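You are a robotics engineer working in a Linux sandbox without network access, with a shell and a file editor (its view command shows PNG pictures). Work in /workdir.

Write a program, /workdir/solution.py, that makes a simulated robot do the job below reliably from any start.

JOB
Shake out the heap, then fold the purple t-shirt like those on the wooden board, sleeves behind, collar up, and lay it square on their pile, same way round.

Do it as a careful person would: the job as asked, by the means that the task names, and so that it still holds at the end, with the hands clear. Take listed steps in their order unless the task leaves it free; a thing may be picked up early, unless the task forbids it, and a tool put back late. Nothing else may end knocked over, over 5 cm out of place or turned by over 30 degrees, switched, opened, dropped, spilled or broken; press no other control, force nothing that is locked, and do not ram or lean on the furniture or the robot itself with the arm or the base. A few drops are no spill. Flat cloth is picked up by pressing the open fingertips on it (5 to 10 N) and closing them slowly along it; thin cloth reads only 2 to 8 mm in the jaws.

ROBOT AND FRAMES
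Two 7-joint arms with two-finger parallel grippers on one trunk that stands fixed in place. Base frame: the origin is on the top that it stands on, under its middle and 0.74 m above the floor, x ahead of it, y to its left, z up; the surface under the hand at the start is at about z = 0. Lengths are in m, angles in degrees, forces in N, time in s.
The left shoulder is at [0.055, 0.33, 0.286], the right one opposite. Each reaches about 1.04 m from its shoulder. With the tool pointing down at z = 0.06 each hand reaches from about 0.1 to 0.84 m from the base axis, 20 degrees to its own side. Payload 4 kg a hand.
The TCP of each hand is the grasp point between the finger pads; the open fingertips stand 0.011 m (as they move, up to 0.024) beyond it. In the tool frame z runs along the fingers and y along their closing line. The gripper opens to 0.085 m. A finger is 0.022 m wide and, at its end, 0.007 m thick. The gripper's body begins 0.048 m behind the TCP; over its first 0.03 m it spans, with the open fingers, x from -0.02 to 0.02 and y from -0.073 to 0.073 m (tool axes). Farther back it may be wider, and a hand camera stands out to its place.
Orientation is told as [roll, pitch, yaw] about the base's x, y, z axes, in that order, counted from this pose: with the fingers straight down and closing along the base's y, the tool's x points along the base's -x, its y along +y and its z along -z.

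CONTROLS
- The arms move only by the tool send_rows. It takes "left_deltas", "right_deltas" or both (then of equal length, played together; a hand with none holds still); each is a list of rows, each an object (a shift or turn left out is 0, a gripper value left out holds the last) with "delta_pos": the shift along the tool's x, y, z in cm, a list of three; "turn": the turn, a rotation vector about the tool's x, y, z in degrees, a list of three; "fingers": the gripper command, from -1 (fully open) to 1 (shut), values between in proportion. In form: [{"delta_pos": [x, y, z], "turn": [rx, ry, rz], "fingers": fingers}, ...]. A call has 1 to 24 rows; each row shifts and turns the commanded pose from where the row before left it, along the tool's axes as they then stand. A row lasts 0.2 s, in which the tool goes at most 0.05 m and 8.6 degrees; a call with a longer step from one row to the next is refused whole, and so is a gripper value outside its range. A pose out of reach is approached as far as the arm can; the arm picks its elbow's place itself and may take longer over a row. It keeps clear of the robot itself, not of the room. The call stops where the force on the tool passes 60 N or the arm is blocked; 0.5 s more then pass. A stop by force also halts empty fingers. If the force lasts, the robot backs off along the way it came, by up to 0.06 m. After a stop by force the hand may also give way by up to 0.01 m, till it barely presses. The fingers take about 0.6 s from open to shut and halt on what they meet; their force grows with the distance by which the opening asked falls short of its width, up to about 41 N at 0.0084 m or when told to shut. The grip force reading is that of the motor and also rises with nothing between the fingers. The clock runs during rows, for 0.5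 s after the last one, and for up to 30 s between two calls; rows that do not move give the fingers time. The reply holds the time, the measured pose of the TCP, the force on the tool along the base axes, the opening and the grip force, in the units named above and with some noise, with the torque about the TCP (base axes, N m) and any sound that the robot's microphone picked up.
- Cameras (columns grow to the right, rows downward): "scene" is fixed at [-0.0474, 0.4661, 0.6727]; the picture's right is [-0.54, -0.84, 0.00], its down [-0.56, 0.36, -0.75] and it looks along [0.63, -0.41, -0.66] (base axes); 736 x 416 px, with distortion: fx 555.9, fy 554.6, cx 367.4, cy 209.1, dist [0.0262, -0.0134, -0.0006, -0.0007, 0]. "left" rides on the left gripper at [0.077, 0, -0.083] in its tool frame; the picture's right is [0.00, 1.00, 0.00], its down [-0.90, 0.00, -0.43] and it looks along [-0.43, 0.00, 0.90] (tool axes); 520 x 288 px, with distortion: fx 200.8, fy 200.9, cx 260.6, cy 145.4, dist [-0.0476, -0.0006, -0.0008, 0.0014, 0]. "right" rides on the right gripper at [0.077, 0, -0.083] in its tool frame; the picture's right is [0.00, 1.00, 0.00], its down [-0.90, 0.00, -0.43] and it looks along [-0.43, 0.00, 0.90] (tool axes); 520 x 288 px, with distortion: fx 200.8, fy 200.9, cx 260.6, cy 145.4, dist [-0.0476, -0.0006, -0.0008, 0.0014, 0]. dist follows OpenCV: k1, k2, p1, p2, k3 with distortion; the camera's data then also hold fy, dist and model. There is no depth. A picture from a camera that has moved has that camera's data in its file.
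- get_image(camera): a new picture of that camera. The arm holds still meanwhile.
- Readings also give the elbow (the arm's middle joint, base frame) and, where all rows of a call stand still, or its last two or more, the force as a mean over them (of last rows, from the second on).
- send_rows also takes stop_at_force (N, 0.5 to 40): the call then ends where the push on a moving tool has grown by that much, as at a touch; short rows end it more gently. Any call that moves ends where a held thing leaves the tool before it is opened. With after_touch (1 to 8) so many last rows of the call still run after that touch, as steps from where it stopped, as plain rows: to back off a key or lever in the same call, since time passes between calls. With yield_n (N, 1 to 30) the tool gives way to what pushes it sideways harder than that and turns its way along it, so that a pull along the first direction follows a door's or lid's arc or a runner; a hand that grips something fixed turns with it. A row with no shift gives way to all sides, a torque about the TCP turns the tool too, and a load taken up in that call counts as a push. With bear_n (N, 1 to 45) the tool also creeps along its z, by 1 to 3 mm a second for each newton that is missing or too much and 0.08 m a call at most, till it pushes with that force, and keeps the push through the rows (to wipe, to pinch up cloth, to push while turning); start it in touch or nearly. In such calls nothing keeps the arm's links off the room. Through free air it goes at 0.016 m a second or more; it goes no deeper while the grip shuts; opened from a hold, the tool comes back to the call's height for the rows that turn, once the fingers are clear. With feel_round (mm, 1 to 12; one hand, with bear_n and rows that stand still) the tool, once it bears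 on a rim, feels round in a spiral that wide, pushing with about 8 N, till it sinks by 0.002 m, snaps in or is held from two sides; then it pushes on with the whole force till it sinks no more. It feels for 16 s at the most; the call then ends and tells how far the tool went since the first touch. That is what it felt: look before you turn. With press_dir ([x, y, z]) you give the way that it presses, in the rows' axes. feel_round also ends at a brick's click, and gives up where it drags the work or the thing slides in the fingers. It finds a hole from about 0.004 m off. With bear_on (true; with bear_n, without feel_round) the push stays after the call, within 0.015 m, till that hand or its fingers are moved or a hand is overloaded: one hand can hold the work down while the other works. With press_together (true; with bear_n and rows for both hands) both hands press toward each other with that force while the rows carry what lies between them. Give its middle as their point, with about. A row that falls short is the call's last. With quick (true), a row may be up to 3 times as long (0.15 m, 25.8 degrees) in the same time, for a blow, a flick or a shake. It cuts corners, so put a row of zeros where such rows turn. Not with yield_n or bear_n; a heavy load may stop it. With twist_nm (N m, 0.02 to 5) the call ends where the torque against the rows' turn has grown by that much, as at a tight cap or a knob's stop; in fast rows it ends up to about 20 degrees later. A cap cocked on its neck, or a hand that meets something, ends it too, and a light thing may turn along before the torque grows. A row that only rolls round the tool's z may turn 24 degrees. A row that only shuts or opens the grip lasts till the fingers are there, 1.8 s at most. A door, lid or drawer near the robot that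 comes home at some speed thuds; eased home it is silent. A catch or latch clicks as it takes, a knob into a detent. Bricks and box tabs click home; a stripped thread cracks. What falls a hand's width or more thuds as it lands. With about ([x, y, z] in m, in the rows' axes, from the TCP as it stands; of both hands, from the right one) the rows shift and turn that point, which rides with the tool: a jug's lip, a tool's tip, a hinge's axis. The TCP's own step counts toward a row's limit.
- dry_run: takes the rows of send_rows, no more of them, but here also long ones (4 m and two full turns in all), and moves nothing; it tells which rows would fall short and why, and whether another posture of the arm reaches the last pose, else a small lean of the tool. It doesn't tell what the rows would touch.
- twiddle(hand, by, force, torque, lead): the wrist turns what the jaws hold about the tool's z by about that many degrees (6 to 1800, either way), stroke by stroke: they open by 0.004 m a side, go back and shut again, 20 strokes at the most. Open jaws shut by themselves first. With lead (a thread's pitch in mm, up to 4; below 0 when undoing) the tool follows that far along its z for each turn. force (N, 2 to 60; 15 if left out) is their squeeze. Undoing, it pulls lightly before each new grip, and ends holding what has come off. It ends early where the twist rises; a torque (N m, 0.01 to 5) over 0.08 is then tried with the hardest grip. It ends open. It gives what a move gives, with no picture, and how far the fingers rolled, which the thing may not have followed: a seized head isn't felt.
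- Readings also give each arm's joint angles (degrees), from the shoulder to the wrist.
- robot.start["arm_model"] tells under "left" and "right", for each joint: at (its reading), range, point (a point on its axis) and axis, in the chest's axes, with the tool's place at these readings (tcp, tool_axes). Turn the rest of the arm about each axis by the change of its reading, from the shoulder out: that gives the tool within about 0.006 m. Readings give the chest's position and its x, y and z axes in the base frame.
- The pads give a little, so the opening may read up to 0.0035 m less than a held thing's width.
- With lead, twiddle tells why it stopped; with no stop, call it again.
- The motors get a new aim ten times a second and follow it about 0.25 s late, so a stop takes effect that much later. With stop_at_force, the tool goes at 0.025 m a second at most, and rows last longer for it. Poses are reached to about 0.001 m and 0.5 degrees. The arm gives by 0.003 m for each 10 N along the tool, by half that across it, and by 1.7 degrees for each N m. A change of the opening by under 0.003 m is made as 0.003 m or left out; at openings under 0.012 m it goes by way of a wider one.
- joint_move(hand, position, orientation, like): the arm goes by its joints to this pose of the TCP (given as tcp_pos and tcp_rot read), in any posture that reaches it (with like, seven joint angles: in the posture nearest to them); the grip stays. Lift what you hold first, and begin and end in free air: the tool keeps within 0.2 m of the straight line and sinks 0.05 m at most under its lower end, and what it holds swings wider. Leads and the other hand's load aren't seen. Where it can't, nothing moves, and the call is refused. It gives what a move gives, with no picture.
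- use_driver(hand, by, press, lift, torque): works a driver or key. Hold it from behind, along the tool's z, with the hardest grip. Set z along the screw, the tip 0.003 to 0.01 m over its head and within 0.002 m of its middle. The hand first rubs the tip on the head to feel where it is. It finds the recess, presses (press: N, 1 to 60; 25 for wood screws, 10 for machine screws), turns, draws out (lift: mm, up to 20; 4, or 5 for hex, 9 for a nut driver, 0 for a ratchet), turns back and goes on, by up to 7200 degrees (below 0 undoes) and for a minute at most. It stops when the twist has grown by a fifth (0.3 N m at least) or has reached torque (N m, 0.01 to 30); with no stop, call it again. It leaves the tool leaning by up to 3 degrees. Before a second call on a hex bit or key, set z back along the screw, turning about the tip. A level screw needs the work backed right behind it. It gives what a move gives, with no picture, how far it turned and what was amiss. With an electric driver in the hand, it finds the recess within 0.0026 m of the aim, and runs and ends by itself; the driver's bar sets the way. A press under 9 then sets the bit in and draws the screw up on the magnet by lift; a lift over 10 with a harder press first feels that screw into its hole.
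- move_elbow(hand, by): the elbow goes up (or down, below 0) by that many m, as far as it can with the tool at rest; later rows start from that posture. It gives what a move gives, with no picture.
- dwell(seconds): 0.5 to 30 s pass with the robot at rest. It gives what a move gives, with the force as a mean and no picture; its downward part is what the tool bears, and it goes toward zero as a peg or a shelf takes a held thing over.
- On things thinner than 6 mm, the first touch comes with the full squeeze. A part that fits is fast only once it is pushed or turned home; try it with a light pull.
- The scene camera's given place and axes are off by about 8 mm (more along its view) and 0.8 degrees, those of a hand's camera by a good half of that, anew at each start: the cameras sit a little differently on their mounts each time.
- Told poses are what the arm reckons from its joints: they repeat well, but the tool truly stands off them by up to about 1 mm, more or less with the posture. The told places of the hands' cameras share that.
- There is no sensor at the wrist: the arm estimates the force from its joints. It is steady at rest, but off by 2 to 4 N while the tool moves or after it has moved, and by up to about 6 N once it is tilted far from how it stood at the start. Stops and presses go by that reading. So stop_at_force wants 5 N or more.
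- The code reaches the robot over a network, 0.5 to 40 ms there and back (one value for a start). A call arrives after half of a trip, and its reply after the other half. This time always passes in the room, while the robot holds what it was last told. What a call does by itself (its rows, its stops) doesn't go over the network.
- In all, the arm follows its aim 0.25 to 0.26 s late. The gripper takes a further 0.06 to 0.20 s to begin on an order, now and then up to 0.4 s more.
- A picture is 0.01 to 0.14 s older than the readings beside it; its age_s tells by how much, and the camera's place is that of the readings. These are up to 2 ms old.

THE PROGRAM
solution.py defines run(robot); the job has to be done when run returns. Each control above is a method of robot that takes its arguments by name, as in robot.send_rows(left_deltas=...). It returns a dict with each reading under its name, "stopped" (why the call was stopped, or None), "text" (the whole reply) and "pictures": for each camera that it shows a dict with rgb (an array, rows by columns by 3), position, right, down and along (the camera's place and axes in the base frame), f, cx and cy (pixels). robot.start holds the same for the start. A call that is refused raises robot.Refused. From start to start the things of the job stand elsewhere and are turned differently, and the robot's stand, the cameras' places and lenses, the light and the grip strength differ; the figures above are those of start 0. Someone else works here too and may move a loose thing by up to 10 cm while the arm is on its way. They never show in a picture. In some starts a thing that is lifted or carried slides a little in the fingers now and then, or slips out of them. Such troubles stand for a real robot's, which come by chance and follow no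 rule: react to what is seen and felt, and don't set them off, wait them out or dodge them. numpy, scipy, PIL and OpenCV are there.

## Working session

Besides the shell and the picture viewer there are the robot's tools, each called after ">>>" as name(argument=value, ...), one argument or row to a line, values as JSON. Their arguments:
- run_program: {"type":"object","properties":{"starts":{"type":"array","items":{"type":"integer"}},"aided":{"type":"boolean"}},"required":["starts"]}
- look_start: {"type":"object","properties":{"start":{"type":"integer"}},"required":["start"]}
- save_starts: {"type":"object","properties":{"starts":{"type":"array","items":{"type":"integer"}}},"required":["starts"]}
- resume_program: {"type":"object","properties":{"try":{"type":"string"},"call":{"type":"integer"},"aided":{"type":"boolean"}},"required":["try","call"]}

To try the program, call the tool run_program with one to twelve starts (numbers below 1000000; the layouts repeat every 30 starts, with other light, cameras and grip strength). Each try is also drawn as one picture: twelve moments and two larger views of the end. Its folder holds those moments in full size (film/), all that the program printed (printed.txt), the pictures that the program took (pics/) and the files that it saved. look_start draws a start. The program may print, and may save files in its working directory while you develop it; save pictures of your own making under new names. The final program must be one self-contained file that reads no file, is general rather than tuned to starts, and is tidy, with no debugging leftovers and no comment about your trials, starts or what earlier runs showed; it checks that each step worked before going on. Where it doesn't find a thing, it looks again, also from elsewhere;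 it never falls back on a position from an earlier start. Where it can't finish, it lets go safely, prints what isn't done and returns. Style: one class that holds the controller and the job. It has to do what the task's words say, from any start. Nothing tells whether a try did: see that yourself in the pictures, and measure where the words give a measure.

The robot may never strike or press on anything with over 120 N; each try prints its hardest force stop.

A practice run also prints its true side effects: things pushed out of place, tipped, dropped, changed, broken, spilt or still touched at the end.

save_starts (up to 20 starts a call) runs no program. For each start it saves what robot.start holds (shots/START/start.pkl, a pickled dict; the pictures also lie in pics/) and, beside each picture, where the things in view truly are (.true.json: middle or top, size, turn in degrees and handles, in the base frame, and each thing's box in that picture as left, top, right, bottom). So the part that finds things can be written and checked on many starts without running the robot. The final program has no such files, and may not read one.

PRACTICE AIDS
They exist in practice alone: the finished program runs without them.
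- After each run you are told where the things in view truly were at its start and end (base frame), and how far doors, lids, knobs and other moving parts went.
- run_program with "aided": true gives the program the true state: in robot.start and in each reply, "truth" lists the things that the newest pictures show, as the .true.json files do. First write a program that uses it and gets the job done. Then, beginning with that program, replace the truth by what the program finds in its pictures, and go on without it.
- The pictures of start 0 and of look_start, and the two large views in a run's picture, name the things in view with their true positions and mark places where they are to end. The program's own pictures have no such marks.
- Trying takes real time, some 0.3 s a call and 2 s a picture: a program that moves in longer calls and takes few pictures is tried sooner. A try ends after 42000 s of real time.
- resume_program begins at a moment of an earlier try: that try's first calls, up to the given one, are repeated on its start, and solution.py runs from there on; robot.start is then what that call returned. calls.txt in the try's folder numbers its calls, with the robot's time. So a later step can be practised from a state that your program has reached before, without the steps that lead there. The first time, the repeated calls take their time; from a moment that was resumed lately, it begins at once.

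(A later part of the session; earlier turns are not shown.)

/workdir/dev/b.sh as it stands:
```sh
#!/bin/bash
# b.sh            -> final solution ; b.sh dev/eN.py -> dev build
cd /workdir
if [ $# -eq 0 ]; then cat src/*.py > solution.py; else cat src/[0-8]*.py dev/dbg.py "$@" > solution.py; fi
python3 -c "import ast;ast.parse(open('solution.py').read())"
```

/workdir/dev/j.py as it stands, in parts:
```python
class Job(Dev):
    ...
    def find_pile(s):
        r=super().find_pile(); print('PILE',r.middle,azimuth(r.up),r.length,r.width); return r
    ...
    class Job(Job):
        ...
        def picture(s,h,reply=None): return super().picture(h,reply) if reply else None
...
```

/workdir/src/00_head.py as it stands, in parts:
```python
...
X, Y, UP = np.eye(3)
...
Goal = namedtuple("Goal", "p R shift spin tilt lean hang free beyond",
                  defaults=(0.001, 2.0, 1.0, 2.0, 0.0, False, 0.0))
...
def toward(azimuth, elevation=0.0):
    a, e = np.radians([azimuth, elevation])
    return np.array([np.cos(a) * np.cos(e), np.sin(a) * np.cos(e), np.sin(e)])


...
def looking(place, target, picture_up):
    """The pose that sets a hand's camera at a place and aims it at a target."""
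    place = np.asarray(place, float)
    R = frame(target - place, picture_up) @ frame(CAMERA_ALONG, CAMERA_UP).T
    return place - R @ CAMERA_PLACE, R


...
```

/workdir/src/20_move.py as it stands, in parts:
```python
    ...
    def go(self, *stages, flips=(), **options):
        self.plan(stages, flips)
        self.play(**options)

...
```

```bash
cd /workdir
cat > dev/e19.py <<'E'


def exp(robot):
    c=Job(robot); p=c.find_pile()
    for t in c.robot.truth: print(_json.dumps(t))
    for off,top in (((.0,-.03,.3),230),((.1,-.2,.2),None),((.26,-.08,.16),None)):
        place=p.middle+off
        try: c.go({'right':Goal(*looking(place,p.middle,toward(top) if top else UP),.03,20,10,7,0.,True)}); c.picture('right')
        except Setback as e: print(e)
    for t in c.robot.truth: print(_json.dumps(t))
E
dev/b.sh dev/j.py dev/e19.py
```

```text
(no output)
```

>>> run_program(
  starts=[0,39],
  aided=true,
)

```text
start 0: the program ran to its end; ended at 12 s after 6 calls; force stops 0; side effects: none; picture: runs/024_start0/film.png
truly, at the start (base frame, m): daisy t-shirt middle [0.36, 0.194, 0.044], its own corners (two of the hem, then the upper outer ends) [[0.3, 0.12, 0.004], [0.354, 0.215, 0.002], [0.396, 0.046, 0.012], [0.269, 0.186, 0.001]], the middle of its top edge [0.46, 0.251, 0.004], 12% lying open
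truly, at the end (base frame, m): daisy t-shirt middle [0.36, 0.194, 0.044], its own corners (two of the hem, then the upper outer ends) [[0.3, 0.12, 0.004], [0.354, 0.215, 0.002], [0.396, 0.046, 0.012], [0.269, 0.186, 0.001]], the middle of its top edge [0.46, 0.251, 0.004], 12% lying open; folded pink top middle [-0.323, -0.239, 0.037], turned -115.0 degrees; pile board middle [-0.315, -0.238, 0.004], turned -116.0 degrees

start 39: the program ran to its end; ended at 13 s after 6 calls; force stops 0; side effects: none; picture: runs/024_start39/film.png
truly, at the start (base frame, m): daisy t-shirt middle [0.271, 0.124, 0.044], its own corners (two of the hem, then the upper outer ends) [[0.215, 0.048, 0.004], [0.264, 0.145, 0.002], [0.314, -0.021, 0.012], [0.181, 0.112, 0.001]], the middle of its top edge [0.368, 0.186, 0.004], 12% lying open
truly, at the end (base frame, m): daisy t-shirt middle [0.271, 0.124, 0.044], its own corners (two of the hem, then the upper outer ends) [[0.215, 0.048, 0.004], [0.264, 0.145, 0.002], [0.314, -0.021, 0.012], [0.181, 0.112, 0.001]], the middle of its top edge [0.368, 0.186, 0.004], 12% lying open; folded pink top middle [-0.398, -0.305, 0.037], turned -144.0 degrees; pile board middle [-0.391, -0.308, 0.004], turned -145.0 degrees
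```

```bash
cd /workdir; ls; ls src dev runs | head -150; wc -l src/*
```

```text
dev
keep
old
pics
runs
shots
solution.py
src
start0
dev:
b.sh
body.py
c1.py
dbg.py
dims.py
e1.py
e10.py
e11.py
e12.py
e13.py
e14.py
e15.py
e16.py
e17.py
e18.py
e19.py
e2.py
e3.py
e4.py
e5.py
e6.py
e7.py
e8.py
e9.py
ed.py
f.sh
fake.py
fin.py
flap.py
gap.py
geo.py
j.py
k1.py
k2.py
k3.py
kin.py
lay.py
lib.py
mk.sh
mont.py
pin.py
pl.py
postov.py
postpics.py
pv.py
rep.py
see.py
sheet.sh
sum.sh
t1.py
t2.py
top.py
tri.py
vis.py
x.py

runs:
003_start0
004_start0
005_start0
006_start0
007_start0
008_start1
008_start10
008_start13
008_start17
008_start2
008_start3
008_start4
008_start5
008_start6
008_start7
008_start8
008_start9
009_start0
009_start2
009_start5
009_start8
010_start0
010_start1
010_start10
010_start12
010_start5
010_start7
011_start0
011_start1
011_start10
011_start12
011_start2
011_start3
011_start5
011_start8
012_start0
013_start0
013_start1
013_start10
013_start2
013_start3
013_start5
013_start8
013_start9
014_start0
014_start1
014_start14
014_start3
014_start5
014_start6
014_start8
014_start9
015_start5
016_start5
017_start1
018_start0
018_start1
018_start3
018_start5
018_start8
018_start9
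019_start0
019_start1
019_start10
019_start2
019_start3
019_start5
019_start8
019_start9
020_start0
020_start1
020_start10
020_start14
020_start15
020_start2
020_start3
020_start4
020_start5
020_start6
020_start8
020_start9
021_start0
021_start1
021_start10
021_start13
021_start14
021_start15
021_start2
021_start3
021_start4
021_start5
021_start6
  204 src/00_head.py
  313 src/10_plan.py
  139 src/20_move.py
  156 src/30_see.py
  349 src/40_job.py
    4 src/90_run.py
 1165 total
```

```bash
cd /workdir; ls runs/024_start0 runs/024_start0/* | head -50; cat runs/024_start0/log.txt | cut -c1-1500; cat runs/024_start39/log.txt | cut -c1-1500; cat dev/e19.py
```

```text
runs/024_start0/calls.txt
runs/024_start0/film.png
runs/024_start0/log.txt
runs/024_start0/printed.txt
runs/024_start0/solution.py

runs/024_start0:
calls.txt
film
film.png
log.txt
pics
printed.txt
solution.py

runs/024_start0/film:
00_0s.png
01_0s.png
02_5s.png
03_5s.png
04_5s.png
05_5s.png
06_12s.png
07_12s.png
08_12s.png
09_12s.png
10_12s.png
11_12s.png

runs/024_start0/pics:
000_left.json
000_left.png
000_right.json
000_right.png
000_scene.json
000_scene.png
003_right.json
003_right.png
005_right.json
005_right.png
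008_right.json
008_right.png
walls [0.496 0.59 ] 45.00000000000001
  plan flaw 0.08 cost 13 tries 1 in 0.5s 
#1 t5.1 rt5 send l[-0.283  0.501  0.431] q[-98, -28, -19, 106, -6, 78, -131] Fz-1.6 w0.0851 r[ 0.005 -0.308  0.451] q[80, -21, -37, 94, -31, 94, 70] Fz0.5 w0.0851  
#2 pic right own [[0.127, 0.297, 0.004], [0.098, 0.402, 0.002], [0.247, 0.313, 0.012], [0.059, 0.322, 0.001]] neck [0.148 0.503 0.004] open 0.12
PILE [-0.061 -0.392  0.047] 20.25 0.34915256061766464 0.2772797167719698
{"name": "daisy t-shirt", "centre": [0.36, 0.194, 0.044], "corners": [[0.35, 0.292, 0.062], [0.246, 0.179, 0.003], [0.421, 0.044, 0.007], [0.491, 0.184, 0.002]], "top_z": 0.145, "own_corners": [[0.3, 0.12, 0.004], [0.354, 0.215, 0.002], [0.396, 0.046, 0.012], [0.269, 0.186, 0.001]], "lies_open": 0.12, "neck": [0.46, 0.251, 0.004]}
{"name": "folded pink top", "centre": [-0.323, -0.239, 0.037], "size": [0.286, 0.372, 0.02], "yaw": -115.0, "tilt": 0, "foot_top_z": [0.028, 0.047]}
{"name": "folded cream top", "centre": [-0.315, -0.236, 0.018], "size": [0.286, 0.372, 0.02], "yaw": -117.0, "tilt": 0, "foot_top_z": [0.008, 0.028]}
  plan flaw 0.32 cost 13 tries 1 in 0.4s 
#3 t8.3 rt8 send l[-0.353  0.457  0.451] q[-102, -29, -8, 105, -4, 77, -128] Fz-1.5 w0.0851 r[-0.018 -0.374  0.275] q[74, -24, -63, 122, -40, 56, 59] Fz1.8 w0.0851  
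#4 pic right own [[0.127, 0.297, 0.004], [0.098, 0.402, 0.002], [0.247, 0.313, 0.012], [0.059, 0.322, 0.001]] neck [0.148 0.503 0.004] open 0.12
  plan flaw 0.27 cost 27 tries 1 in 0.3s 
#5 t11.8 rt11 send l[-0.363  0.447  0.453] q[-102, -29, -7, 105, -3, 77, -128] Fz-0.4 w0.0851 r[-0.01  -0.512  0.162] q[61, -108, -61, 78, -44, 99, -64] Fz-1.1 w0.0851  
  ctrl off right [ 1.  1. -4. -0.  2. -2. -2.]
#6 pic right own [[0.127, 0.297, 0.004], [0.098, 0.402, 0.002], [0.247, 0.313, 0.012], [0.059, 0.322, 0.001]] neck [0.148 0.503 0.004] open 0.12
  plan flaw 1.18 cost 72 tries 8 in 2.9s knot 11/12 Rp0:-4.1 RR3:3.8 RR1:3.0 Rp1:-2.3
there is no room for a move
{"name": "daisy t-shirt", "centre": [0.36, 0.194, 0.044], "corners": [[0.35, 0.292, 0.062], [0.246, 0.179, 0.003], [0.421, 0.044, 0.007], [0.491, 0.184, 0.002]], "top_z": 0.145, "own_corners": [[0.3, 0.12, 0.004], [0.354, 0.215, 0.002], [0.396, 0.046, 0.012], [0.269, 0.186, 0.001]], "lies_open": 0.12, "neck": [0.46, 0.251, 0.004]}
{"name": "folded pink top", "centre": [-0.323, -0.239, 0.037], "size": [0.286, 0.372, 0.02], "yaw": -115.0, "tilt": 0, "foot_top_z": [0.028, 0.047]}
{"name": "pile board", "centre": [-0.315, -0.238, 0.004], "size": [0.31, 0.38, 0.008], "yaw": -116.0, "tilt": 0, "foot_top_z": [0.0, 0.008]}
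walls [0.494 0.484] 45.00000000000001
  plan flaw 0.10 cost 14 tries 1 in 0.4s 
#1 t5.7 rt5 send l[0.093 0.274 0.389] q[74, -16, 19, 105, 9, 77, 125] Fz1.3 w0.0851 r[ 0.006 -0.413  0.455] q[74, -27, -52, 90, -38, 94, 58] Fz-0.2 w0.0851  
#2 pic right own [[0.118, 0.186, 0.004], [0.084, 0.289, 0.002], [0.237, 0.207, 0.012], [0.049, 0.207, 0.001]] neck [0.129 0.392 0.004] open 0.12
PILE [-0.068 -0.501  0.047] -8.500000000000012 0.352207134362056 0.28079017384306754
{"name": "daisy t-shirt", "centre": [0.271, 0.124, 0.044], "corners": [[0.256, 0.222, 0.062], [0.158, 0.104, 0.003], [0.339, -0.022, 0.007], [0.403, 0.121, 0.002]], "top_z": 0.145, "own_corners": [[0.215, 0.048, 0.004], [0.264, 0.145, 0.002], [0.314, -0.021, 0.012], [0.181, 0.112, 0.001]], "lies_open": 0.12, "neck": [0.368, 0.186, 0.004]}
{"name": "folded pink top", "centre": [-0.398, -0.305, 0.037], "size": [0.286, 0.372, 0.02], "yaw": -144.0, "tilt": 0, "foot_top_z": [0.028, 0.047]}
{"name": "folded cream top", "centre": [-0.389, -0.306, 0.018], "size": [0.286, 0.372, 0.02], "yaw": -147.0, "tilt": 0, "foot_top_z": [0.008, 0.028]}
  plan flaw 0.18 cost 15 tries 1 in 0.4s 
#3 t8.9 rt8 send l[0.073 0.179 0.383] q[80, -13, 10, 105, 5, 77, 122] Fz-0.7 w0.0851 r[-0.038 -0.49   0.261] q[60, -41, -79, 110, -54, 67, 53] Fz-1.8 w0.0851  
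#4 pic right own [[0.118, 0.186, 0.004], [0.084, 0.289, 0.002], [0.237, 0.207, 0.012], [0.049, 0.207, 0.001]] neck [0.129 0.392 0.004] open 0.12
  plan flaw 0.57 cost 35 tries 1 in 0.5s 
#5 t13.4 rt12 send l[0.053 0.137 0.381] q[83, -13, 6, 105, 2, 77, 122] Fz0.3 w0.0851 r[-0.022 -0.605  0.158] q[58, -106, -56, 65, -51, 101, -66] Fz1.3 w0.0851  
#6 pic right own [[0.118, 0.186, 0.004], [0.084, 0.289, 0.002], [0.237, 0.207, 0.012], [0.049, 0.207, 0.001]] neck [0.129 0.392 0.004] open 0.12
  plan flaw 1.14 cost 52 tries 8 in 2.6s knot 11/12 Rp0:-4.0 Rp1:-2.6 RR3:2.5 RR1:1.4
there is no room for a move
{"name": "daisy t-shirt", "centre": [0.271, 0.124, 0.044], "corners": [[0.256, 0.222, 0.062], [0.158, 0.104, 0.003], [0.339, -0.022, 0.007], [0.403, 0.121, 0.002]], "top_z": 0.145, "own_corners": [[0.215, 0.048, 0.004], [0.264, 0.145, 0.002], [0.314, -0.021, 0.012], [0.181, 0.112, 0.001]], "lies_open": 0.12, "neck": [0.368, 0.186, 0.004]}
{"name": "folded pink top", "centre": [-0.398, -0.305, 0.037], "size": [0.286, 0.372, 0.02], "yaw": -144.0, "tilt": 0, "foot_top_z": [0.028, 0.047]}
{"name": "pile board", "centre": [-0.391, -0.308, 0.004], "size": [0.31, 0.38, 0.008], "yaw": -145.0, "tilt": 0, "foot_top_z": [0.0, 0.008]}


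def exp(robot):
    c=Job(robot); p=c.find_pile()
    for t in c.robot.truth: print(_json.dumps(t))
    for off,top in (((.0,-.03,.3),230),((.1,-.2,.2),None),((.26,-.08,.16),None)):
        place=p.middle+off
        try: c.go({'right':Goal(*looking(place,p.middle,toward(top) if top else UP),.03,20,10,7,0.,True)}); c.picture('right')
        except Setback as e: print(e)
    for t in c.robot.truth: print(_json.dumps(t))
```

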